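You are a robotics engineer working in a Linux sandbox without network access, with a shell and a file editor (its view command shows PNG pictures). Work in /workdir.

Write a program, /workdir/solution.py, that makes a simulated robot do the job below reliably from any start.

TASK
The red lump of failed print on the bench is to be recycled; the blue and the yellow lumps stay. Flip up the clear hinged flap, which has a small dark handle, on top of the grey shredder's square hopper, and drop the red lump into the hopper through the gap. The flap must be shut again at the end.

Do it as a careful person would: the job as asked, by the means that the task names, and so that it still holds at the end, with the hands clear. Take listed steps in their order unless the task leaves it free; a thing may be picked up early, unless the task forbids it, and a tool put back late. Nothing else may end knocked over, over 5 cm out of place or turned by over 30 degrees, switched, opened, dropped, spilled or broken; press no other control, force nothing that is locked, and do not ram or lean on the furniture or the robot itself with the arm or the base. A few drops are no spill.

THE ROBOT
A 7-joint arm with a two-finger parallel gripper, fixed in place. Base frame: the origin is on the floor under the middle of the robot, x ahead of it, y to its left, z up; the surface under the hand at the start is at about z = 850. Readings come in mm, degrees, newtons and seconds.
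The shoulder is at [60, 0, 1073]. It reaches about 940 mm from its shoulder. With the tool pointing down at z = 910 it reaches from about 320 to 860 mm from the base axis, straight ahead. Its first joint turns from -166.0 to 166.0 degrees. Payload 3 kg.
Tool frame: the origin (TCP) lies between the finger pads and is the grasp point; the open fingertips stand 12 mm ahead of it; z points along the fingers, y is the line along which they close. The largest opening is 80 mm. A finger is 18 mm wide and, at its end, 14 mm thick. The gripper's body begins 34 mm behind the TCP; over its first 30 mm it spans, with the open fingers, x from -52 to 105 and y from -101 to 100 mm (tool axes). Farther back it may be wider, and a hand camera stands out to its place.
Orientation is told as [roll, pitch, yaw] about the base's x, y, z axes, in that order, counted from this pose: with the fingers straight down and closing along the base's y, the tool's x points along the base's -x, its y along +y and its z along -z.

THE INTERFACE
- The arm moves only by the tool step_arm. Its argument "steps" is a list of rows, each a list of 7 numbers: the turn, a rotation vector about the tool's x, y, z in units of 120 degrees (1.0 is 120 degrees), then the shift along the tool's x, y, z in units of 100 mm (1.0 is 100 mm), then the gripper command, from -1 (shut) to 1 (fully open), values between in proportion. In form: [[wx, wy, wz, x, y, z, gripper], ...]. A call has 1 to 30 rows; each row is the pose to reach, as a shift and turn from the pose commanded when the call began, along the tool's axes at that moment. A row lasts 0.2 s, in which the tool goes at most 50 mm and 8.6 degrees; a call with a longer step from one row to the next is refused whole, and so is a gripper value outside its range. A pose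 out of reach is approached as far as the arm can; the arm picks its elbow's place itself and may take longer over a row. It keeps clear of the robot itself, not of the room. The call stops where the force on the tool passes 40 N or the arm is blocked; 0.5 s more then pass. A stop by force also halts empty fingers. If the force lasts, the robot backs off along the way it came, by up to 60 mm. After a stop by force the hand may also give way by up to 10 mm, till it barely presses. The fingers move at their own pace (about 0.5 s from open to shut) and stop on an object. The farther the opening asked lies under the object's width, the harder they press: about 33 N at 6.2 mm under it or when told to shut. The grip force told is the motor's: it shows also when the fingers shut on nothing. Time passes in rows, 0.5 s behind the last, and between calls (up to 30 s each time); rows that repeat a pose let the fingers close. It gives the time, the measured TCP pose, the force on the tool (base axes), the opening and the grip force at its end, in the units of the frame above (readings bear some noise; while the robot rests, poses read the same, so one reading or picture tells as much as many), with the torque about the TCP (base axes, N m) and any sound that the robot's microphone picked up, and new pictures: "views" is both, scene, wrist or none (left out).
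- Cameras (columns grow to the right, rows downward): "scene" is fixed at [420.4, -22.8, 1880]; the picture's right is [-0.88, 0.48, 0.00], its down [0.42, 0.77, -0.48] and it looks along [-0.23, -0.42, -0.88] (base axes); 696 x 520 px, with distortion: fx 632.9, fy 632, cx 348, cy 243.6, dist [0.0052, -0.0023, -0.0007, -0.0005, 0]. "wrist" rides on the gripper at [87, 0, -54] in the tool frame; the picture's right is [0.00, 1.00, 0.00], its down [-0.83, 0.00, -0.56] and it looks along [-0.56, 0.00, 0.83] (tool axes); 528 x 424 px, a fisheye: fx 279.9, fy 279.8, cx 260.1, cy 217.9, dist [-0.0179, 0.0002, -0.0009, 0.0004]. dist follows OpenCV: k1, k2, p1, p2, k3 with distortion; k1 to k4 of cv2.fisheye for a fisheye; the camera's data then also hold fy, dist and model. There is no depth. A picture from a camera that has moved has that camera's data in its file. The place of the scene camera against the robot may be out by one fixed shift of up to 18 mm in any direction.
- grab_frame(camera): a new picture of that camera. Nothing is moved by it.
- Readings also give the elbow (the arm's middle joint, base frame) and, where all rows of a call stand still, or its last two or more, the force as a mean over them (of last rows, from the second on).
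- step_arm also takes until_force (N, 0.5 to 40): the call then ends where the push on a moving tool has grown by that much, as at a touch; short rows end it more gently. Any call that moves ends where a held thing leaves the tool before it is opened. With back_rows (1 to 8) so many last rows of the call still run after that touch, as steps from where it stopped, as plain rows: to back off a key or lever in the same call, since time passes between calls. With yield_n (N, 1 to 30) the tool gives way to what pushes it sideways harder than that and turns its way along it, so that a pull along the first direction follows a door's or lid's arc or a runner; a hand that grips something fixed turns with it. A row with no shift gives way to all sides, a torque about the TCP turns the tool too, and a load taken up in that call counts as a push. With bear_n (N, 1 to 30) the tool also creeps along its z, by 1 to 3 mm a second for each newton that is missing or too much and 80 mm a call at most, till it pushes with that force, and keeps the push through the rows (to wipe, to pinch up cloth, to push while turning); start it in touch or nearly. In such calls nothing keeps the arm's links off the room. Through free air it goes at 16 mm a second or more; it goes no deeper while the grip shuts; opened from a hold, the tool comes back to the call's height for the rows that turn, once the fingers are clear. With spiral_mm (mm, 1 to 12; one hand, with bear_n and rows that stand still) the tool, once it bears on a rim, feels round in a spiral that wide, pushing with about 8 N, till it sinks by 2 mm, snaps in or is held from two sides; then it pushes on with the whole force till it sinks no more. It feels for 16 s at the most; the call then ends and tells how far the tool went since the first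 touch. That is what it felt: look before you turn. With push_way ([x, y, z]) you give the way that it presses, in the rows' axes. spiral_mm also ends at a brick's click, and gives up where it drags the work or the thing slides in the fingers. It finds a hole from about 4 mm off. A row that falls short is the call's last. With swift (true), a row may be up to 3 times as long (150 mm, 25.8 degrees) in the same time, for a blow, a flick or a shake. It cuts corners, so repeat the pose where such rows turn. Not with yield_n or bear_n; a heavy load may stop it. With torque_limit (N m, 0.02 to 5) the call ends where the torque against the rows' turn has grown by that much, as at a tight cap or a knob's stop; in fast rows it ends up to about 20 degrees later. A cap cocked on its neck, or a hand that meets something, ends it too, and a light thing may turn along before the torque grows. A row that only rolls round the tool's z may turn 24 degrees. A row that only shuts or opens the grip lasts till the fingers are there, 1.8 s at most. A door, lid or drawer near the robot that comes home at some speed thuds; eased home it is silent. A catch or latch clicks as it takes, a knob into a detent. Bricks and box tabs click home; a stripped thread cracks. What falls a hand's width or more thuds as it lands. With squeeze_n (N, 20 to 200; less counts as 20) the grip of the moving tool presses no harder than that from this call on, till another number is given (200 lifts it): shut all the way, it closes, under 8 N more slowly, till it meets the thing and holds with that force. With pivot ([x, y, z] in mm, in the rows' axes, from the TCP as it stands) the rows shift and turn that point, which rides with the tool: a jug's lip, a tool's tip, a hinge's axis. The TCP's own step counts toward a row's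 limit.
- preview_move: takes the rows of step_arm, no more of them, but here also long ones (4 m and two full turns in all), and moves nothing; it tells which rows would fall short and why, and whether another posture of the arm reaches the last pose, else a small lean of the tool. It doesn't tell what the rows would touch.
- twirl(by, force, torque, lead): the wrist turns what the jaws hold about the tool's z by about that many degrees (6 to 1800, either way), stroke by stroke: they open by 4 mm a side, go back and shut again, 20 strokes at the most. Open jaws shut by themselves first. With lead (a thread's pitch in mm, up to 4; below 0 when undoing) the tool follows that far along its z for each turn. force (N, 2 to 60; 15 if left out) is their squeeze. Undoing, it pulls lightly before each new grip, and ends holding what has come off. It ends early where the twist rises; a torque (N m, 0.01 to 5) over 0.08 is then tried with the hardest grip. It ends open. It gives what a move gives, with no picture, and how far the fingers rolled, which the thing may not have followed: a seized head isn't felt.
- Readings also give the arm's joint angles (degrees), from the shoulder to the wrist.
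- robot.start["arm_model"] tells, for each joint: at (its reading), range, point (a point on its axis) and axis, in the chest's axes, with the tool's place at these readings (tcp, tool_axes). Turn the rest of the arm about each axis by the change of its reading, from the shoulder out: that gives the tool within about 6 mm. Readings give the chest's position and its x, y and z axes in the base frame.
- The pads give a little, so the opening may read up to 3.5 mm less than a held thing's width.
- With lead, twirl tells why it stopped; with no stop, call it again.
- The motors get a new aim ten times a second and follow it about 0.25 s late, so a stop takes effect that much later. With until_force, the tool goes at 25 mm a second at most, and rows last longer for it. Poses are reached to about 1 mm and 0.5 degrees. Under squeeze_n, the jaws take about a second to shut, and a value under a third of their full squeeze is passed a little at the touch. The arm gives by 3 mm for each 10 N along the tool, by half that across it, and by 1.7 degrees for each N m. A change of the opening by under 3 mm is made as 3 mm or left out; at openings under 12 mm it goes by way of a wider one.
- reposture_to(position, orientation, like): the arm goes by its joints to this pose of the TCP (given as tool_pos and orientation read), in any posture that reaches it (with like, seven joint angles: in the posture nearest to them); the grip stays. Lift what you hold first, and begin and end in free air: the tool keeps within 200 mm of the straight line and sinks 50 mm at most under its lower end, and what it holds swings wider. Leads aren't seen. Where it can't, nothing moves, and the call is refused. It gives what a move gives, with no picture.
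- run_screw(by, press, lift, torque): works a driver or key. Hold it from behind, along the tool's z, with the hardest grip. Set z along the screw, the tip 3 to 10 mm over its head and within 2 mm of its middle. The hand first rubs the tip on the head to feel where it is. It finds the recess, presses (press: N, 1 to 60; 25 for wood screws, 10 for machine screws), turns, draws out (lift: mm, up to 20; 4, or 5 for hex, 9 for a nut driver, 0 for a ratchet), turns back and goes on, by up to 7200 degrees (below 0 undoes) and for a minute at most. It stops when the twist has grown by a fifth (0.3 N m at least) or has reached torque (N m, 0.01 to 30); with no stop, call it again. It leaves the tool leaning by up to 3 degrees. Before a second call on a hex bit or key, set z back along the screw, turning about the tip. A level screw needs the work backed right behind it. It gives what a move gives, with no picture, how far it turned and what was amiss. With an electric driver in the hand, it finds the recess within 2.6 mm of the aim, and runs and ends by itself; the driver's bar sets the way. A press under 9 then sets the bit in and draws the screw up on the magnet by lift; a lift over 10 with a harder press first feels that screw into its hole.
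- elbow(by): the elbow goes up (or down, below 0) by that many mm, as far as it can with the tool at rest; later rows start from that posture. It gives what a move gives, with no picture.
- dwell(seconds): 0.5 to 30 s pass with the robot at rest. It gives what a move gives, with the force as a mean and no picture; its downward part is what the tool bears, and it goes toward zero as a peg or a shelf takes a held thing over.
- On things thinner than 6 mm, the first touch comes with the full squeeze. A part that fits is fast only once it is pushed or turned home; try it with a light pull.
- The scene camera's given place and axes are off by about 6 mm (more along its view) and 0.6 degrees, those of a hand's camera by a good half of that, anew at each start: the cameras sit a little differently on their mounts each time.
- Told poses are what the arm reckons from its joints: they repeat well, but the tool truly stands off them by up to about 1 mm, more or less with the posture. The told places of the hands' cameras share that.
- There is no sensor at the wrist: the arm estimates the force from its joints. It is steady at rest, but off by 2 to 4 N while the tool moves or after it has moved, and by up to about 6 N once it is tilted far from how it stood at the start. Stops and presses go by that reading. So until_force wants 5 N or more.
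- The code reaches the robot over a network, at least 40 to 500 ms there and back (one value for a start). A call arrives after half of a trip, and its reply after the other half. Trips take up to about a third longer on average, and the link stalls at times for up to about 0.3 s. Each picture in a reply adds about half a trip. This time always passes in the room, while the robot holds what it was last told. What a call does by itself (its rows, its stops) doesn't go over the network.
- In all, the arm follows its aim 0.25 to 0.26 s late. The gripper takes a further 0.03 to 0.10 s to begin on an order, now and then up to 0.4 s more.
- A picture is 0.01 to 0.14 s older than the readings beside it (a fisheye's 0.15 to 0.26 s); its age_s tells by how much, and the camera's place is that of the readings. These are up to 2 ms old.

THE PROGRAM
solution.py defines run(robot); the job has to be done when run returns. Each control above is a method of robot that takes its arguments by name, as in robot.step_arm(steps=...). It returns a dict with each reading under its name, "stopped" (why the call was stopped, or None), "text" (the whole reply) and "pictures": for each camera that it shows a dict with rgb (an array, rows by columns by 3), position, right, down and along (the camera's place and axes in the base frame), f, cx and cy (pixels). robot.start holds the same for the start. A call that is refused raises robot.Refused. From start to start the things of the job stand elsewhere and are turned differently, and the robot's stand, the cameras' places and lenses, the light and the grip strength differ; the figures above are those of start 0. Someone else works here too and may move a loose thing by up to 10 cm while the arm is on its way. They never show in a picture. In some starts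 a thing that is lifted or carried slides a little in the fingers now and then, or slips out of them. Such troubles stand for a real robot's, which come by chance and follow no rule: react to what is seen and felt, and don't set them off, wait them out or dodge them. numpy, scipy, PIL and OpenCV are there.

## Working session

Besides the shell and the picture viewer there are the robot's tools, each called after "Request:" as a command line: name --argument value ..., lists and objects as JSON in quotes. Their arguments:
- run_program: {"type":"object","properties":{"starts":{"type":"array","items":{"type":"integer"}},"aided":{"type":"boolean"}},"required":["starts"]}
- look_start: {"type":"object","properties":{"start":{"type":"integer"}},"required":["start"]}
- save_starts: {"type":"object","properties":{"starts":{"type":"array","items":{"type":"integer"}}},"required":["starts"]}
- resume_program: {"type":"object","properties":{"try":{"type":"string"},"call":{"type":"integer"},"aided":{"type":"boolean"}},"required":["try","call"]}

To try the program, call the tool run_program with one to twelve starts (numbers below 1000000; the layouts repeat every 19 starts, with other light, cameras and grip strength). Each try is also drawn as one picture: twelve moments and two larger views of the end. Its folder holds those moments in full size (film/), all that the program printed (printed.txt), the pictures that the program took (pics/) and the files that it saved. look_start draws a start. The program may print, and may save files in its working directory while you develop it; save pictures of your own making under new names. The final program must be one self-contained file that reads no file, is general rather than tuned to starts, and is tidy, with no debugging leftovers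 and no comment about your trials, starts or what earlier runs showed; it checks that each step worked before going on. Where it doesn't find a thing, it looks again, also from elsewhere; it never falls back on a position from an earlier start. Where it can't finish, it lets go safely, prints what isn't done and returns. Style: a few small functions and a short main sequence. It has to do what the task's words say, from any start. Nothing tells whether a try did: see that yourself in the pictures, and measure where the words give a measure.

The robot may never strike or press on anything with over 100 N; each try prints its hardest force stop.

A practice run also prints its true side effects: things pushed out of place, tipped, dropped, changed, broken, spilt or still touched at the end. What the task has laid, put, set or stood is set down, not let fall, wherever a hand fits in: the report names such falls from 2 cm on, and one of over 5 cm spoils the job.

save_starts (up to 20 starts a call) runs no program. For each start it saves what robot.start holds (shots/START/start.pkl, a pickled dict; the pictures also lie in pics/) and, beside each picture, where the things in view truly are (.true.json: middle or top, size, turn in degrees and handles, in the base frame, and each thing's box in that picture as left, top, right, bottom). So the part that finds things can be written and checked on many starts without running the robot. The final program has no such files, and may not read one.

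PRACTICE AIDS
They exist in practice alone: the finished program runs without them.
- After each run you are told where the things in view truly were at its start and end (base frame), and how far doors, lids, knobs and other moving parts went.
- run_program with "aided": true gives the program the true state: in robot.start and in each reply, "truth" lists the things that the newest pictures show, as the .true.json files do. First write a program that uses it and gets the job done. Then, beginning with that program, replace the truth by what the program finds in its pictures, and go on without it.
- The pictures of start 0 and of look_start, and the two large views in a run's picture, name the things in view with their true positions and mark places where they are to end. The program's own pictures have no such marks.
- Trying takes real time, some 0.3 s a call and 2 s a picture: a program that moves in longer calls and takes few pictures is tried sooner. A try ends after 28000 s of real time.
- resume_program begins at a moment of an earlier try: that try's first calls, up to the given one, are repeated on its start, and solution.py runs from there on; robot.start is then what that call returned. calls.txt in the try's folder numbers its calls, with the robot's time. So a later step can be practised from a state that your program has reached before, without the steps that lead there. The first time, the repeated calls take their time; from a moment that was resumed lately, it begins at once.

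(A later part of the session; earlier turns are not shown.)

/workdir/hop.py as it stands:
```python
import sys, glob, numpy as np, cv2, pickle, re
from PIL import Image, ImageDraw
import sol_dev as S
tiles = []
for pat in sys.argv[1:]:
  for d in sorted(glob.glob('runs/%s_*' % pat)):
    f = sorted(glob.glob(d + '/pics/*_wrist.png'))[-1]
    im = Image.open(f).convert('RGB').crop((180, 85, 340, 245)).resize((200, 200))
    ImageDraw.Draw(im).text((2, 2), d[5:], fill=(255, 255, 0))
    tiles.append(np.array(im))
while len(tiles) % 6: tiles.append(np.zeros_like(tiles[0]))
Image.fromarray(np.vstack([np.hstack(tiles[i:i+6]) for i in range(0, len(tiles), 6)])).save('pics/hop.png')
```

Request:
run_program --starts '[30012,30013,30014,30015,30016,30017,30018,30025,30030,30032,30036,30022]' --aided false

```text
start 30012: the program ran to its end; ended at 116 s after 59 calls; force stops 0; side effects: none; picture: runs/042_start30012/film.png
truly, at the start (base frame, mm): failed print middle [296.0, 237.0, 863.0], turned 141.0 degrees; shredder hopper top [450.0, 300.0, 1015.0], turned -90.0 degrees; shredder lid middle [446.0, 300.0, 1101.0], turned to -0.0 degrees (shut 0.0, open 100.0); failed print middle [698.0, 256.0, 1463.0], turned -89.0 degrees; test cube middle [697.0, 307.0, 1462.0], turned -87.0 degrees; test cube middle [699.0, 130.0, 1462.0], turned -108.0 degrees; front shredder rotor middle [424.0, 300.0, 995.0], turned to 0.0 degrees (shut 0.0, open 360.0); rear shredder rotor middle [476.0, 300.0, 995.0], turned to 0.0 degrees (shut 0.0, open 360.0); test tower middle [784.0, 170.0, 1478.0], turned -100.0 degrees; test cube middle [783.0, 118.0, 1462.0], turned -88.0 degrees
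truly, at the end (base frame, mm): failed print middle [448.0, 316.0, 1025.0], turned 110.0 degrees; shredder hopper top [450.0, 300.0, 1015.0], turned -90.0 degrees; shredder lid middle [446.0, 300.0, 1101.0], turned to -0.0 degrees (shut 0.0, open 100.0); front shredder rotor middle [424.0, 300.0, 995.0], turned to 0.0 degrees (shut 0.0, open 360.0); plastic shredder power switch middle [365.0, 422.0, 975.0], turned to 7.0 degrees (shut -7.0, open 7.0); rear shredder rotor middle [476.0, 300.0, 995.0], turned to 0.0 degrees (shut 0.0, open 360.0); plastic shredder run button middle [367.0, 472.0, 980.0], slid to -0.0 (shut 0.0, open 3.0); test cube middle [697.0, 307.0, 1462.0], turned -87.0 degrees; failed print middle [698.0, 256.0, 1463.0], turned -89.0 degrees; flake cup middle [450.0, 300.0, 891.0], turned -90.0 degrees; failed print middle [300.0, 415.0, 863.0], turned 50.0 degrees
truly, parts that move: shredder lid turns from 0 (shut) to 100 (open) degrees: -0 at the start, -0 to 84.8 on the way, -0 at the end; front shredder rotor turns from 0 (shut) to 360 (open) degrees: 0 at the start, 0 to 0 on the way, 0 at the end; rear shredder rotor turns from 0 (shut) to 360 (open) degrees: 0 at the start, 0 to 0 on the way, 0 at the end; plastic shredder power switch turns from -7 (shut) to 7 (open) degrees: 7 at the start, 7 to 7 on the way, 7 at the end; plastic shredder run button slides from 0 (shut) to 3 (open) mm: -0 at the start, -0 to -0 on the way, -0 at the end

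start 30013: the program ran to its end; ended at 106 s after 61 calls; force stops 0; side effects: none; picture: runs/042_start30013/film.png
truly, at the start (base frame, mm): failed print middle [360.0, 579.0, 863.0], turned -48.0 degrees; shredder hopper top [601.0, 460.0, 1015.0], turned -45.0 degrees; shredder lid middle [598.0, 456.0, 1101.0], turned to -0.0 degrees (shut 0.0, open 100.0); plastic shredder power switch middle [454.0, 485.0, 975.0], turned to 7.0 degrees (shut -7.0, open 7.0); front shredder rotor middle [583.0, 441.0, 995.0], turned to 0.0 degrees (shut 0.0, open 360.0); plastic shredder run button middle [421.0, 523.0, 980.0], slid to -0.0 (shut 0.0, open 3.0)
truly, at the end (base frame, mm): failed print middle [623.0, 474.0, 1033.0], turned -8.0 degrees; shredder hopper top [601.0, 460.0, 1015.0], turned -45.0 degrees; shredder lid middle [598.0, 456.0, 1101.0], turned to -0.0 degrees (shut 0.0, open 100.0); front shredder rotor middle [583.0, 441.0, 995.0], turned to 0.1 degrees (shut 0.0, open 360.0); plastic shredder power switch middle [454.0, 485.0, 975.0], turned to 7.0 degrees (shut -7.0, open 7.0); rear shredder rotor middle [619.0, 478.0, 995.0], turned to -0.0 degrees (shut 0.0, open 360.0); plastic shredder run button middle [421.0, 523.0, 980.0], slid to -0.0 (shut 0.0, open 3.0); flake cup middle [601.0, 460.0, 891.0], turned -45.0 degrees; failed print middle [386.0, 462.0, 863.0], turned 95.0 degrees
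truly, parts that move: shredder lid turns from 0 (shut) to 100 (open) degrees: -0 at the start, -0 to 60.7 on the way, -0 at the end; plastic shredder power switch turns from -7 (shut) to 7 (open) degrees: 7 at the start, 7 to 7 on the way, 7 at the end; front shredder rotor turns from 0 (shut) to 360 (open) degrees: 0 at the start, 0 to 0.1 on the way, 0.1 at the end; plastic shredder run button slides from 0 (shut) to 3 (open) mm: -0 at the start, -0 to -0 on the way, -0 at the end; rear shredder rotor turns from 0 (shut) to 360 (open) degrees: 0 at the start, 0 to 0 on the way, -0 at the end

start 30014: the program ran to its end; ended at 102 s after 55 calls; force stops 0; side effects: none; picture: runs/042_start30014/film.png
truly, at the start (base frame, mm): failed print middle [197.0, 259.0, 863.0], turned -155.0 degrees; shredder hopper top [450.0, 300.0, 1015.0], turned -90.0 degrees; shredder lid middle [446.0, 300.0, 1101.0], turned to -0.0 degrees (shut 0.0, open 100.0); plastic shredder power switch middle [365.0, 422.0, 975.0], turned to 7.0 degrees (shut -7.0, open 7.0); plastic shredder run button middle [367.0, 472.0, 980.0], slid to -0.0 (shut 0.0, open 3.0); front shredder rotor middle [424.0, 300.0, 995.0], turned to 0.0 degrees (shut 0.0, open 360.0); rear shredder rotor middle [476.0, 300.0, 995.0], turned to 0.0 degrees (shut 0.0, open 360.0)
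truly, at the end (base frame, mm): failed print middle [450.0, 301.0, 1024.0], turned 141.0 degrees; shredder hopper top [450.0, 300.0, 1015.0], turned -90.0 degrees; shredder lid middle [446.0, 300.0, 1101.0], turned to -0.0 degrees (shut 0.0, open 100.0); front shredder rotor middle [424.0, 300.0, 995.0], turned to 0.1 degrees (shut 0.0, open 360.0); plastic shredder power switch middle [365.0, 422.0, 975.0], turned to 7.0 degrees (shut -7.0, open 7.0); rear shredder rotor middle [476.0, 300.0, 995.0], turned to 0.0 degrees (shut 0.0, open 360.0); plastic shredder run button middle [367.0, 472.0, 980.0], slid to -0.0 (shut 0.0, open 3.0); flake cup middle [450.0, 300.0, 891.0], turned -90.0 degrees; failed print middle [300.0, 387.0, 863.0], turned 50.0 degrees
truly, parts that move: shredder lid turns from 0 (shut) to 100 (open) degrees: -0 at the start, -0 to 85.5 on the way, -0 at the end; plastic shredder power switch turns from -7 (shut) to 7 (open) degrees: 7 at the start, 7 to 7 on the way, 7 at the end; plastic shredder run button slides from 0 (shut) to 3 (open) mm: -0 at the start, -0 to -0 on the way, -0 at the end; front shredder rotor turns from 0 (shut) to 360 (open) degrees: 0 at the start, 0 to 0.1 on the way, 0.1 at the end; rear shredder rotor turns from 0 (shut) to 360 (open) degrees: 0 at the start, 0 to 0 on the way, 0 at the end

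start 30015: the program ran to its end; ended at 123 s after 57 calls; force stops 0; side effects: none; picture: runs/042_start30015/film.png
truly, at the start (base frame, mm): failed print middle [299.0, 395.0, 863.0], turned -22.0 degrees; plastic shredder run button middle [367.0, 422.0, 980.0], slid to -0.0 (shut 0.0, open 3.0); plastic shredder power switch middle [365.0, 372.0, 975.0], turned to 7.0 degrees (shut -7.0, open 7.0); shredder lid middle [446.0, 250.0, 1101.0], turned to -0.0 degrees (shut 0.0, open 100.0)
truly, at the end (base frame, mm): shredder lid middle [446.0, 250.0, 1101.0], turned to -0.0 degrees (shut 0.0, open 100.0); front shredder rotor middle [424.0, 250.0, 995.0], turned to 0.0 degrees (shut 0.0, open 360.0); plastic shredder power switch middle [365.0, 372.0, 975.0], turned to 7.0 degrees (shut -7.0, open 7.0); rear shredder rotor middle [476.0, 250.0, 995.0], turned to 0.0 degrees (shut 0.0, open 360.0); plastic shredder run button middle [367.0, 422.0, 980.0], slid to -0.0 (shut 0.0, open 3.0); failed print middle [300.0, 299.0, 863.0], turned 50.0 degrees; flake cup middle [450.0, 250.0, 891.0], turned -90.0 degrees; failed print middle [240.0, 349.0, 863.0], turned 100.0 degrees
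truly, parts that move: plastic shredder run button slides from 0 (shut) to 3 (open) mm: -0 at the start, -0 to -0 on the way, -0 at the end; plastic shredder power switch turns from -7 (shut) to 7 (open) degrees: 7 at the start, 7 to 7 on the way, 7 at the end; shredder lid turns from 0 (shut) to 100 (open) degrees: -0 at the start, -0 to 84.8 on the way, -0 at the end; front shredder rotor turns from 0 (shut) to 360 (open) degrees: 0 at the start, 0 to 0 on the way, 0 at the end; rear shredder rotor turns from 0 (shut) to 360 (open) degrees: 0 at the start, 0 to 0 on the way, 0 at the end

start 30016: the program ran to its end; ended at 111 s after 60 calls; force stops 0; side effects: none; picture: runs/042_start30016/film.png
truly, at the start (base frame, mm): failed print middle [444.0, -48.0, 863.0], turned 115.0 degrees; shredder hopper top [530.0, -106.0, 1015.0], turned -135.0 degrees; shredder lid middle [527.0, -103.0, 1101.0], turned to -0.0 degrees (shut 0.0, open 100.0); front shredder rotor middle [512.0, -87.0, 995.0], turned to 0.0 degrees (shut 0.0, open 360.0); rear shredder rotor middle [549.0, -124.0, 995.0], turned to 0.0 degrees (shut 0.0, open 360.0)
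truly, at the end (base frame, mm): failed print middle [536.0, -102.0, 1024.0], turned -4.0 degrees; shredder hopper top [530.0, -106.0, 1015.0], turned -135.0 degrees; shredder lid middle [527.0, -103.0, 1101.0], turned to -0.0 degrees (shut 0.0, open 100.0); front shredder rotor middle [512.0, -87.0, 995.0], turned to -0.0 degrees (shut 0.0, open 360.0); plastic shredder power switch middle [556.0, 41.0, 975.0], turned to 7.0 degrees (shut -7.0, open 7.0); rear shredder rotor middle [549.0, -124.0, 995.0], turned to 0.0 degrees (shut 0.0, open 360.0); plastic shredder run button middle [593.0, 75.0, 980.0], slid to -0.0 (shut 0.0, open 3.0); flake cup middle [530.0, -106.0, 891.0], turned -135.0 degrees; failed print middle [477.0, 53.0, 863.0], turned 5.0 degrees; failed print middle [470.0, 131.0, 863.0], turned 55.0 degrees
truly, parts that move: shredder lid turns from 0 (shut) to 100 (open) degrees: -0 at the start, -0 to 84.8 on the way, -0 at the end; front shredder rotor turns from 0 (shut) to 360 (open) degrees: 0 at the start, 0 to 0 on the way, -0 at the end; rear shredder rotor turns from 0 (shut) to 360 (open) degrees: 0 at the start, 0 to 0 on the way, 0 at the end; plastic shredder power switch turns from -7 (shut) to 7 (open) degrees: 7 at the start, 7 to 7 on the way, 7 at the end; plastic shredder run button slides from 0 (shut) to 3 (open) mm: -0 at the start, -0 to -0 on the way, -0 at the end

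start 30017: the program ran to its end; ended at 114 s after 61 calls; force stops 0; side effects: none; picture: runs/042_start30017/film.png
truly, at the start (base frame, mm): failed print middle [570.0, 460.0, 863.0], turned -11.0 degrees; shredder lid middle [696.0, 250.0, 1101.0], turned to -0.0 degrees (shut 0.0, open 100.0); front shredder rotor middle [674.0, 250.0, 995.0], turned to 0.0 degrees (shut 0.0, open 360.0); plastic shredder power switch middle [615.0, 372.0, 975.0], turned to 7.0 degrees (shut -7.0, open 7.0); plastic shredder run button middle [617.0, 422.0, 980.0], slid to -0.0 (shut 0.0, open 3.0); rear shredder rotor middle [726.0, 250.0, 995.0], turned to 0.0 degrees (shut 0.0, open 360.0)
truly, at the end (base frame, mm): failed print middle [738.0, 250.0, 1032.0], turned -30.0 degrees; shredder lid middle [696.0, 250.0, 1101.0], turned to -0.0 degrees (shut 0.0, open 100.0); front shredder rotor middle [674.0, 250.0, 995.0], turned to 0.0 degrees (shut 0.0, open 360.0); plastic shredder power switch middle [615.0, 372.0, 975.0], turned to 7.0 degrees (shut -7.0, open 7.0); rear shredder rotor middle [726.0, 250.0, 995.0], turned to -0.0 degrees (shut 0.0, open 360.0); plastic shredder run button middle [617.0, 422.0, 980.0], slid to -0.0 (shut 0.0, open 3.0); flake cup middle [700.0, 250.0, 891.0], turned -90.0 degrees; failed print middle [550.0, 337.0, 863.0], turned 50.0 degrees
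truly, parts that move: shredder lid turns from 0 (shut) to 100 (open) degrees: -0 at the start, -0 to 64 on the way, -0 at the end; front shredder rotor turns from 0 (shut) to 360 (open) degrees: 0 at the start, 0 to 0 on the way, 0 at the end; plastic shredder power switch turns from -7 (shut) to 7 (open) degrees: 7 at the start, 7 to 7 on the way, 7 at the end; plastic shredder run button slides from 0 (shut) to 3 (open) mm: -0 at the start, -0 to -0 on the way, -0 at the end; rear shredder rotor turns from 0 (shut) to 360 (open) degrees: 0 at the start, 0 to 0 on the way, -0 at the end

start 30018: the program ran to its end; ended at 106 s after 58 calls; force stops 0; side effects: none; picture: runs/042_start30018/film.png
truly, at the start (base frame, mm): failed print middle [607.0, 484.0, 863.0], turned 16.0 degrees; shredder hopper top [318.0, 530.0, 1015.0], turned 45.0 degrees; test cube middle [138.0, 700.0, 1462.0], turned 48.0 degrees; shredder lid middle [321.0, 527.0, 1101.0], turned to -0.0 degrees (shut 0.0, open 100.0); plastic shredder run button middle [255.0, 350.0, 980.0], slid to -0.0 (shut 0.0, open 3.0); plastic shredder power switch middle [292.0, 384.0, 975.0], turned to 7.0 degrees (shut -7.0, open 7.0); rear shredder rotor middle [300.0, 549.0, 995.0], turned to 0.0 degrees (shut 0.0, open 360.0); front shredder rotor middle [337.0, 512.0, 995.0], turned to 0.0 degrees (shut 0.0, open 360.0)
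truly, at the end (base frame, mm): shredder hopper top [318.0, 530.0, 1015.0], turned 45.0 degrees; shredder lid middle [321.0, 527.0, 1101.0], turned to -0.0 degrees (shut 0.0, open 100.0); front shredder rotor middle [337.0, 512.0, 995.0], turned to 0.0 degrees (shut 0.0, open 360.0); plastic shredder power switch middle [292.0, 384.0, 975.0], turned to 7.0 degrees (shut -7.0, open 7.0); rear shredder rotor middle [300.0, 549.0, 995.0], turned to 0.0 degrees (shut 0.0, open 360.0); plastic shredder run button middle [255.0, 350.0, 980.0], slid to -0.0 (shut 0.0, open 3.0); test cube middle [138.0, 700.0, 1462.0], turned 48.0 degrees; failed print middle [374.0, 374.0, 863.0], turned -175.0 degrees; flake cup middle [318.0, 530.0, 891.0], turned 45.0 degrees; failed print middle [381.0, 296.0, 863.0], turned -125.0 degrees
truly, parts that move: shredder lid turns from 0 (shut) to 100 (open) degrees: -0 at the start, -0 to 85 on the way, -0 at the end; plastic shredder run button slides from 0 (shut) to 3 (open) mm: -0 at the start, -0 to -0 on the way, -0 at the end; plastic shredder power switch turns from -7 (shut) to 7 (open) degrees: 7 at the start, 7 to 7 on the way, 7 at the end; rear shredder rotor turns from 0 (shut) to 360 (open) degrees: 0 at the start, 0 to 0 on the way, 0 at the end; front shredder rotor turns from 0 (shut) to 360 (open) degrees: 0 at the start, 0 to 0 on the way, 0 at the end; filament extruder heater switch turns from -7 (shut) to 7 (open) degrees: -7 at the start, -7 to -7 on the way, -7 at the end; filament extruder auger switch turns from -7 (shut) to 7 (open) degrees: -7 at the start, -7 to -7 on the way, -7 at the end

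start 30025: the program ran to its end; ended at 120 s after 56 calls; force stops 0; side effects: none; picture: runs/042_start30025/film.png
truly, at the start (base frame, mm): failed print middle [45.0, 727.0, 863.0], turned -107.0 degrees; shredder hopper top [177.0, 742.0, 1015.0], turned -45.0 degrees; shredder lid middle [174.0, 739.0, 1101.0], turned to -0.0 degrees (shut 0.0, open 100.0)
truly, at the end (base frame, mm): failed print middle [184.0, 733.0, 1025.0], turned 55.0 degrees; shredder lid middle [174.0, 739.0, 1101.0], turned to -0.0 degrees (shut 0.0, open 100.0); front shredder rotor middle [158.0, 724.0, 995.0], turned to 0.0 degrees (shut 0.0, open 360.0); plastic shredder power switch middle [30.0, 768.0, 975.0], turned to 7.0 degrees (shut -7.0, open 7.0); rear shredder rotor middle [195.0, 761.0, 995.0], turned to -0.0 degrees (shut 0.0, open 360.0); plastic shredder run button middle [-4.0, 805.0, 980.0], slid to -0.0 (shut 0.0, open 3.0); flake cup middle [177.0, 742.0, 891.0], turned -45.0 degrees
truly, parts that move: shredder lid turns from 0 (shut) to 100 (open) degrees: -0 at the start, -0 to 60.7 on the way, -0 at the end; front shredder rotor turns from 0 (shut) to 360 (open) degrees: 0 at the start, 0 to 0 on the way, 0 at the end; plastic shredder power switch turns from -7 (shut) to 7 (open) degrees: 7 at the start, 7 to 7 on the way, 7 at the end; rear shredder rotor turns from 0 (shut) to 360 (open) degrees: 0 at the start, 0 to 0 on the way, -0 at the end; plastic shredder run button slides from 0 (shut) to 3 (open) mm: -0 at the start, -0 to -0 on the way, -0 at the end

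start 30030: the program ran to its end; ended at 98 s after 58 calls; force stops 0; side effects: none; picture: runs/042_start30030/film.png
truly, at the start (base frame, mm): failed print middle [345.0, 597.0, 863.0], turned 49.0 degrees; shredder hopper top [106.0, 672.0, 1015.0], turned 45.0 degrees
truly, at the end (base frame, mm): failed print middle [92.0, 656.0, 1024.0], turned 173.0 degrees; shredder hopper top [106.0, 672.0, 1015.0], turned 45.0 degrees; shredder lid middle [109.0, 669.0, 1101.0], turned to -0.0 degrees (shut 0.0, open 100.0); front shredder rotor middle [124.0, 653.0, 995.0], turned to 0.0 degrees (shut 0.0, open 360.0); plastic shredder power switch middle [80.0, 525.0, 975.0], turned to 7.0 degrees (shut -7.0, open 7.0); rear shredder rotor middle [88.0, 690.0, 995.0], turned to -0.0 degrees (shut 0.0, open 360.0); plastic shredder run button middle [43.0, 491.0, 980.0], slid to -0.0 (shut 0.0, open 3.0); failed print middle [215.0, 569.0, 863.0], turned -175.0 degrees; flake cup middle [106.0, 672.0, 891.0], turned 45.0 degrees; failed print middle [222.0, 491.0, 863.0], turned -125.0 degrees
truly, parts that move: shredder lid turns from 0 (shut) to 100 (open) degrees: -0 at the start, -0 to 75.8 on the way, -0 at the end; plastic shredder power switch turns from -7 (shut) to 7 (open) degrees: 7 at the start, 7 to 7 on the way, 7 at the end; front shredder rotor turns from 0 (shut) to 360 (open) degrees: 0 at the start, 0 to 0 on the way, 0 at the end; plastic shredder run button slides from 0 (shut) to 3 (open) mm: -0 at the start, -0 to -0 on the way, -0 at the end; rear shredder rotor turns from 0 (shut) to 360 (open) degrees: 0 at the start, 0 to 0 on the way, -0 at the end; filament extruder heater switch turns from -7 (shut)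 to 7 (open) degrees: -7 at the start, -7 to -7 on the way, -7 at the end

start 30032: the program ran to its end; ended at 109 s after 59 calls; force stops 0; side effects: none; picture: runs/042_start30032/film.png
truly, at the start (base frame, mm): failed print middle [360.0, 579.0, 863.0], turned -48.0 degrees; shredder hopper top [601.0, 459.0, 1015.0], turned -45.0 degrees; shredder lid middle [598.0, 456.0, 1101.0], turned to -0.0 degrees (shut 0.0, open 100.0); plastic shredder power switch middle [454.0, 485.0, 975.0], turned to 7.0 degrees (shut -7.0, open 7.0); plastic shredder run button middle [421.0, 522.0, 980.0], slid to -0.0 (shut 0.0, open 3.0)
truly, at the end (base frame, mm): failed print middle [610.0, 451.0, 1024.0], turned -99.0 degrees; shredder hopper top [601.0, 459.0, 1015.0], turned -45.0 degrees; shredder lid middle [598.0, 456.0, 1101.0], turned to -0.0 degrees (shut 0.0, open 100.0); front shredder rotor middle [583.0, 441.0, 995.0], turned to -0.0 degrees (shut 0.0, open 360.0); plastic shredder power switch middle [454.0, 485.0, 975.0], turned to 7.0 degrees (shut -7.0, open 7.0); rear shredder rotor middle [620.0, 478.0, 995.0], turned to -0.1 degrees (shut 0.0, open 360.0); plastic shredder run button middle [421.0, 522.0, 980.0], slid to -0.0 (shut 0.0, open 3.0); test cube middle [771.0, 639.0, 1462.0], turned -42.0 degrees; failed print middle [807.0, 604.0, 1463.0], turned -44.0 degrees; flake cup middle [601.0, 459.0, 891.0], turned -45.0 degrees; toy boat middle [706.0, 724.0, 1477.0], turned -28.0 degrees
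truly, parts that move: shredder lid turns from 0 (shut) to 100 (open) degrees: -0 at the start, -0 to 60.9 on the way, -0 at the end; plastic shredder power switch turns from -7 (shut) to 7 (open) degrees: 7 at the start, 7 to 7 on the way, 7 at the end; plastic shredder run button slides from 0 (shut) to 3 (open) mm: -0 at the start, -0 to -0 on the way, -0 at the end; front shredder rotor turns from 0 (shut) to 360 (open) degrees: 0 at the start, 0 to 0 on the way, -0 at the end; rear shredder rotor turns from 0 (shut) to 360 (open) degrees: 0 at the start, -0.1 to 0 on the way, -0.1 at the end

start 30036: the program ran to its end; ended at 119 s after 61 calls; force stops 0; side effects: none; picture: runs/042_start30036/film.png
truly, at the start (base frame, mm): failed print middle [570.0, 460.0, 863.0], turned -11.0 degrees; shredder hopper top [700.0, 250.0, 1015.0], turned -90.0 degrees
truly, at the end (base frame, mm): failed print middle [736.0, 244.0, 1032.0], turned 48.0 degrees; shredder lid middle [696.0, 250.0, 1101.0], turned to -0.0 degrees (shut 0.0, open 100.0); plastic shredder power switch middle [615.0, 372.0, 975.0], turned to 7.0 degrees (shut -7.0, open 7.0); rear shredder rotor middle [726.0, 250.0, 995.0], turned to -0.0 degrees (shut 0.0, open 360.0); plastic shredder run button middle [617.0, 422.0, 980.0], slid to -0.0 (shut 0.0, open 3.0); flake cup middle [700.0, 250.0, 891.0], turned -90.0 degrees; failed print middle [550.0, 337.0, 863.0], turned 50.0 degrees
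truly, parts that move: shredder lid turns from 0 (shut) to 100 (open) degrees: -0 at the start, -0 to 63.4 on the way, -0 at the end; front shredder rotor turns from 0 (shut) to 360 (open) degrees: 0 at the start, 0 to 0 on the way, 0 at the end; rear shredder rotor turns from 0 (shut) to 360 (open) degrees: 0 at the start, 0 to 0 on the way, -0 at the end; plastic shredder power switch turns from -7 (shut) to 7 (open) degrees: 7 at the start, 7 to 7 on the way, 7 at the end; plastic shredder run button slides from 0 (shut) to 3 (open) mm: -0 at the start, -0 to -0 on the way, -0 at the end

start 30022: the program ran to its end; ended at 111 s after 58 calls; force stops 0; side effects: none; picture: runs/042_start30022/film.png
truly, at the start (base frame, mm): failed print middle [243.0, 208.0, 863.0], turned 106.0 degrees; shredder lid middle [446.0, 300.0, 1101.0], turned to -0.0 degrees (shut 0.0, open 100.0); front shredder rotor middle [424.0, 300.0, 995.0], turned to 0.0 degrees (shut 0.0, open 360.0); rear shredder rotor middle [476.0, 300.0, 995.0], turned to 0.0 degrees (shut 0.0, open 360.0); plastic shredder power switch middle [365.0, 422.0, 975.0], turned to 7.0 degrees (shut -7.0, open 7.0); plastic shredder run button middle [367.0, 472.0, 980.0], slid to -0.0 (shut 0.0, open 3.0); flake cup middle [450.0, 300.0, 891.0], turned -90.0 degrees
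truly, at the end (base frame, mm): failed print middle [450.0, 332.0, 1025.0], turned -176.0 degrees; shredder lid middle [446.0, 300.0, 1101.0], turned to -0.0 degrees (shut 0.0, open 100.0); plastic shredder power switch middle [365.0, 422.0, 975.0], turned to 7.0 degrees (shut -7.0, open 7.0); rear shredder rotor middle [476.0, 300.0, 995.0], turned to 0.0 degrees (shut 0.0, open 360.0); plastic shredder run button middle [367.0, 472.0, 980.0], slid to -0.0 (shut 0.0, open 3.0); failed print middle [300.0, 308.0, 863.0], turned 50.0 degrees; flake cup middle [450.0, 300.0, 891.0], turned -90.0 degrees; failed print middle [240.0, 358.0, 863.0], turned 100.0 degrees
truly, parts that move: shredder lid turns from 0 (shut) to 100 (open) degrees: -0 at the start, -0 to 84.6 on the way, -0 at the end; front shredder rotor turns from 0 (shut) to 360 (open) degrees: 0 at the start, 0 to 0 on the way, 0 at the end; rear shredder rotor turns from 0 (shut) to 360 (open) degrees: 0 at the start, 0 to 0 on the way, 0 at the end; plastic shredder power switch turns from -7 (shut) to 7 (open) degrees: 7 at the start, 7 to 7 on the way, 7 at the end; plastic shredder run button slides from 0 (shut) to 3 (open) mm: -0 at the start, -0 to -0 on the way, -0 at the end
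```

```bash
cd /workdir && cat runs/041_*/printed.txt runs/042_*/printed.txt | wc -c; python3 hop.py 041 042; cat > seq.py <<'EOF'
import sys, glob, itertools
for pat in sys.argv[1:]:
    for d in sorted(glob.glob('runs/%s_*' % pat)):
        names = [l.split()[3][0] for l in open(d + '/calls.txt') if len(l.split()) > 3]
        print(d[5:], ' '.join(k + str(len(list(g))) for k, g in itertools.groupby(names)).replace(' d1 g1', ' L'))
EOF
python3 seq.py 041 042
```

```text
0
041_start30000 r2 L r3 L r2 L s1 r2 s6 r2 L s3 r4 s4 r2 L s1 r3 s10 r2
041_start30001 r4 L r3 L r2 L s1 r3 s6 r5 L s3 r2 s4 r2 L s1 r3 s9 r3
041_start30002 r2 L r3 L r2 L s1 r3 s6 r5 L s3 r2 s4 r2 L s1 r3 s7 r3
041_start30003 r2 L r3 L r2 L s1 r3 s6 r3 L s3 r3 s4 r2 L s1 r3 s8 r3
041_start30004 r2 L r3 L r2 L s1 r2 s6 r2 L s3 r4 s4 r2 L s1 r3 s11 r2
041_start30005 r2 L r3 L r2 L s1 r3 s6 r3 L s3 r2 s4 r2 L s1 r3 s10 r3
041_start30006 r8 L r3 L r2 L s1 r3 s6 r4 L s3 r2 s4 r4 L s1 r2 s7 r2
041_start30007 r2 L r3 L r2 L s1 r3 s6 r4 L s3 r4 s4 r2 L s1 r3 s9 r3
041_start30008 r2 L r2 L r2 L s1 r4 s6 r3 L s3 r4 s4 r1 L s1 r4 s10 r4
041_start30009 r3 L r3 L r2 L s1 r3 s6 r3 L s3 r4 s4 r2 L s1 r3 s8 r3
041_start30010 r2 L r3 L r2 L s1 r3 s6 r4 L s3 r2 s4 r2 L s1 r3 s10 r3
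041_start30011 r3 L r3 L r2 L s1 r2 s6 r5 L s3 r1 s4 r2 L s1 r3 s10 r2
042_start30012 r2 L r3 L r2 L s1 r3 s6 r4 L s3 r4 s4 r2 L s1 r3 s8 r3
042_start30013 r1 L r3 L r2 L s1 r2 s6 r5 L s3 r4 s4 r3 L s1 r3 s10 r3
042_start30014 r1 L r3 L r2 L s1 r3 s6 r2 L s3 r3 s4 r2 L s1 r3 s8 r3
042_start30015 r1 L r3 L r2 L s1 r3 s6 r5 L s3 r2 s4 r2 L s1 r3 s8 r3
042_start30016 r3 L r3 L r2 L s1 r3 s6 r5 L s3 r3 s4 r2 L s1 r3 s8 r3
042_start30017 r2 L r3 L r2 L s1 r3 s6 r4 L s3 r2 s4 r2 L s1 r4 s11 r3
042_start30018 r3 L r3 L r2 L s1 r3 s6 r4 L s3 r2 s4 r2 L s1 r3 s9 r2
042_start30022 r2 L r3 L r2 L s1 r3 s6 r3 L s3 r3 s4 r2 L s1 r3 s9 r3
042_start30025 r1 L r2 L r2 L s1 r3 s6 r4 L s3 r2 s4 r4 L s1 r2 s9 r2
042_start30030 r2 L r3 L r2 L s1 r2 s6 r5 L s3 r1 s4 r2 L s1 r3 s11 r2
042_start30032 r1 L r3 L r2 L s1 r2 s6 r5 L s3 r4 s4 r3 L s1 r3 s8 r3
042_start30036 r3 L r3 L r2 L s1 r3 s6 r4 L s3 r2 s4 r2 L s1 r4 s10 r3
```

View /workdir/pics/hop.png

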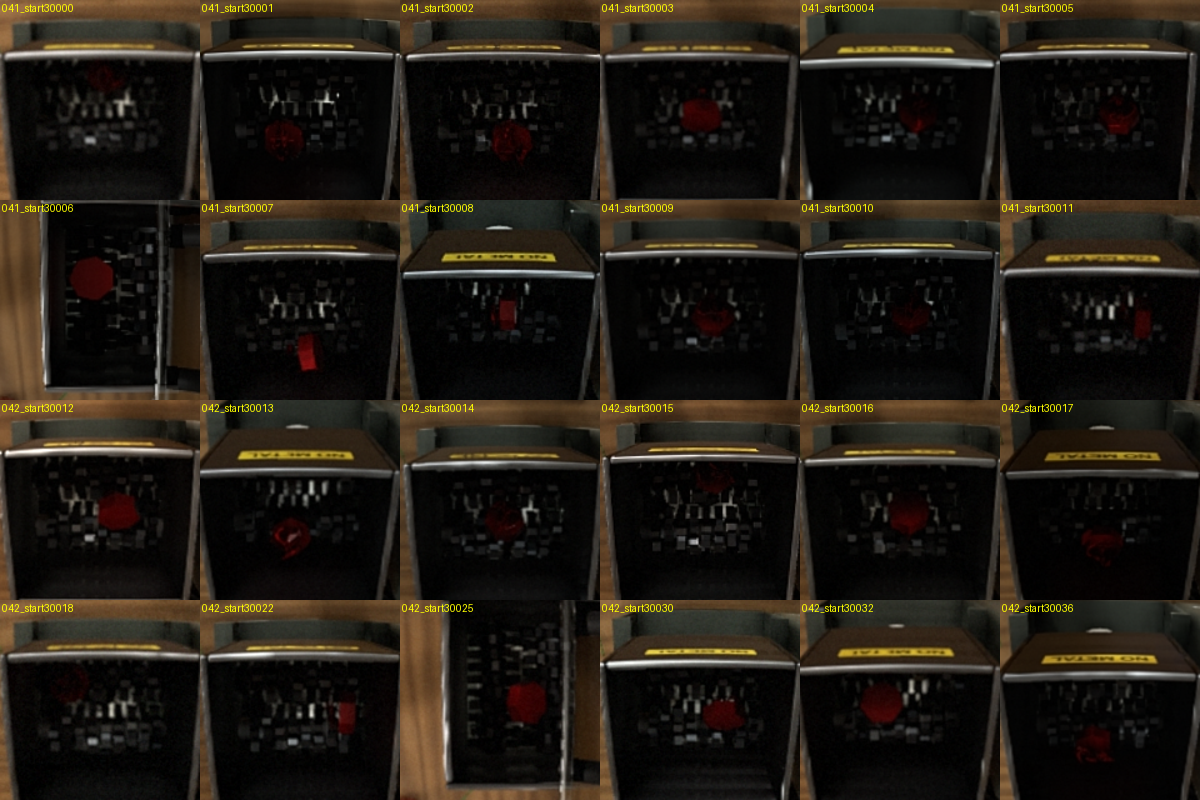

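```bash
cd /workdir && cmp solution.py final_v2.py && echo identical && python3 -m py_compile solution.py && wc -l solution.py && grep -nE "open\(|pickle|truth|imwrite|\.save\(|np\.load" solution.py; grep -n "print(" solution.py; tail -60 solution.py
```

```text
identical
780 solution.py
766:    print(f"Not done: {what} ({reason}).")
        hand.grip(0)
    if not hand.holds(LUMP_WIDTH):
        hand.grip(54)
    hand.glide(path[0])
    need(hand.holds(LUMP_WIDTH), "the fingers didn't get the lump")


def let_go(hand, room, options, slack):
    """Lowers the lump along the best of these ways, and opens the fingers unless it touches over so much too early."""
    path = to_base(room.site, hand.ready(room, options, 48)[0])
    hand.glide(path[-1], until_force=10)
    if np.linalg.norm(hand.at - path[-1]) < slack:
        hand.grip(48)
    hand.glide(path[0])
    need(not hand.holds(LUMP_WIDTH), "the way down is blocked")


def put_back(hand, room):
    """Sets the lump down where it was taken from."""
    let_go(hand, room, grasp_options(room.lump[:2]), 35)


def feed_lump(hand, room):
    """Brings the red lump into the hopper from wherever it is by now; one still in the fingers is gripped afresh."""
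    if hand.holds(LUMP_WIDTH):
        put_back(hand, room)
    if room.lump is None and in_hopper(hand, room):
        return
    pick_up(hand, room)
    let_go(hand, room, drop_options(), 15)
    need(in_hopper(hand, room), "the red lump isn't seen in the hopper")


def stand_clear(hand, room):
    hand.ready(room, view_options(*SHREDDER_VIEWS[-1]), 80)


def attempt(step, hand, room, what, tries=3):
    """Tries a step until it works; says what isn't done if it never does."""
    for _ in range(tries):
        try:
            step(hand, room)
            return True
        except (Unfinished, hand.robot.Refused) as problem:
            reason = problem
    print(f"Not done: {what} ({reason}).")
    return False


def run(robot):
    hand, room = Hand(robot), Room(OUT_OF_REACH)
    if not attempt(find_shredder, hand, room, "finding the shredder, and so the whole job"):
        return
    if attempt(open_flap, hand, room, "opening the flap and feeding in the red lump"):
        attempt(feed_lump, hand, room, "dropping the red lump into the hopper", tries=7)
    if hand.holds(LUMP_WIDTH):
        attempt(put_back, hand, room, "putting the red lump back")
    if room.flap:
        attempt(shut_flap, hand, room, "shutting the flap")
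    attempt(stand_clear, hand, room, "drawing the hand clear")
```

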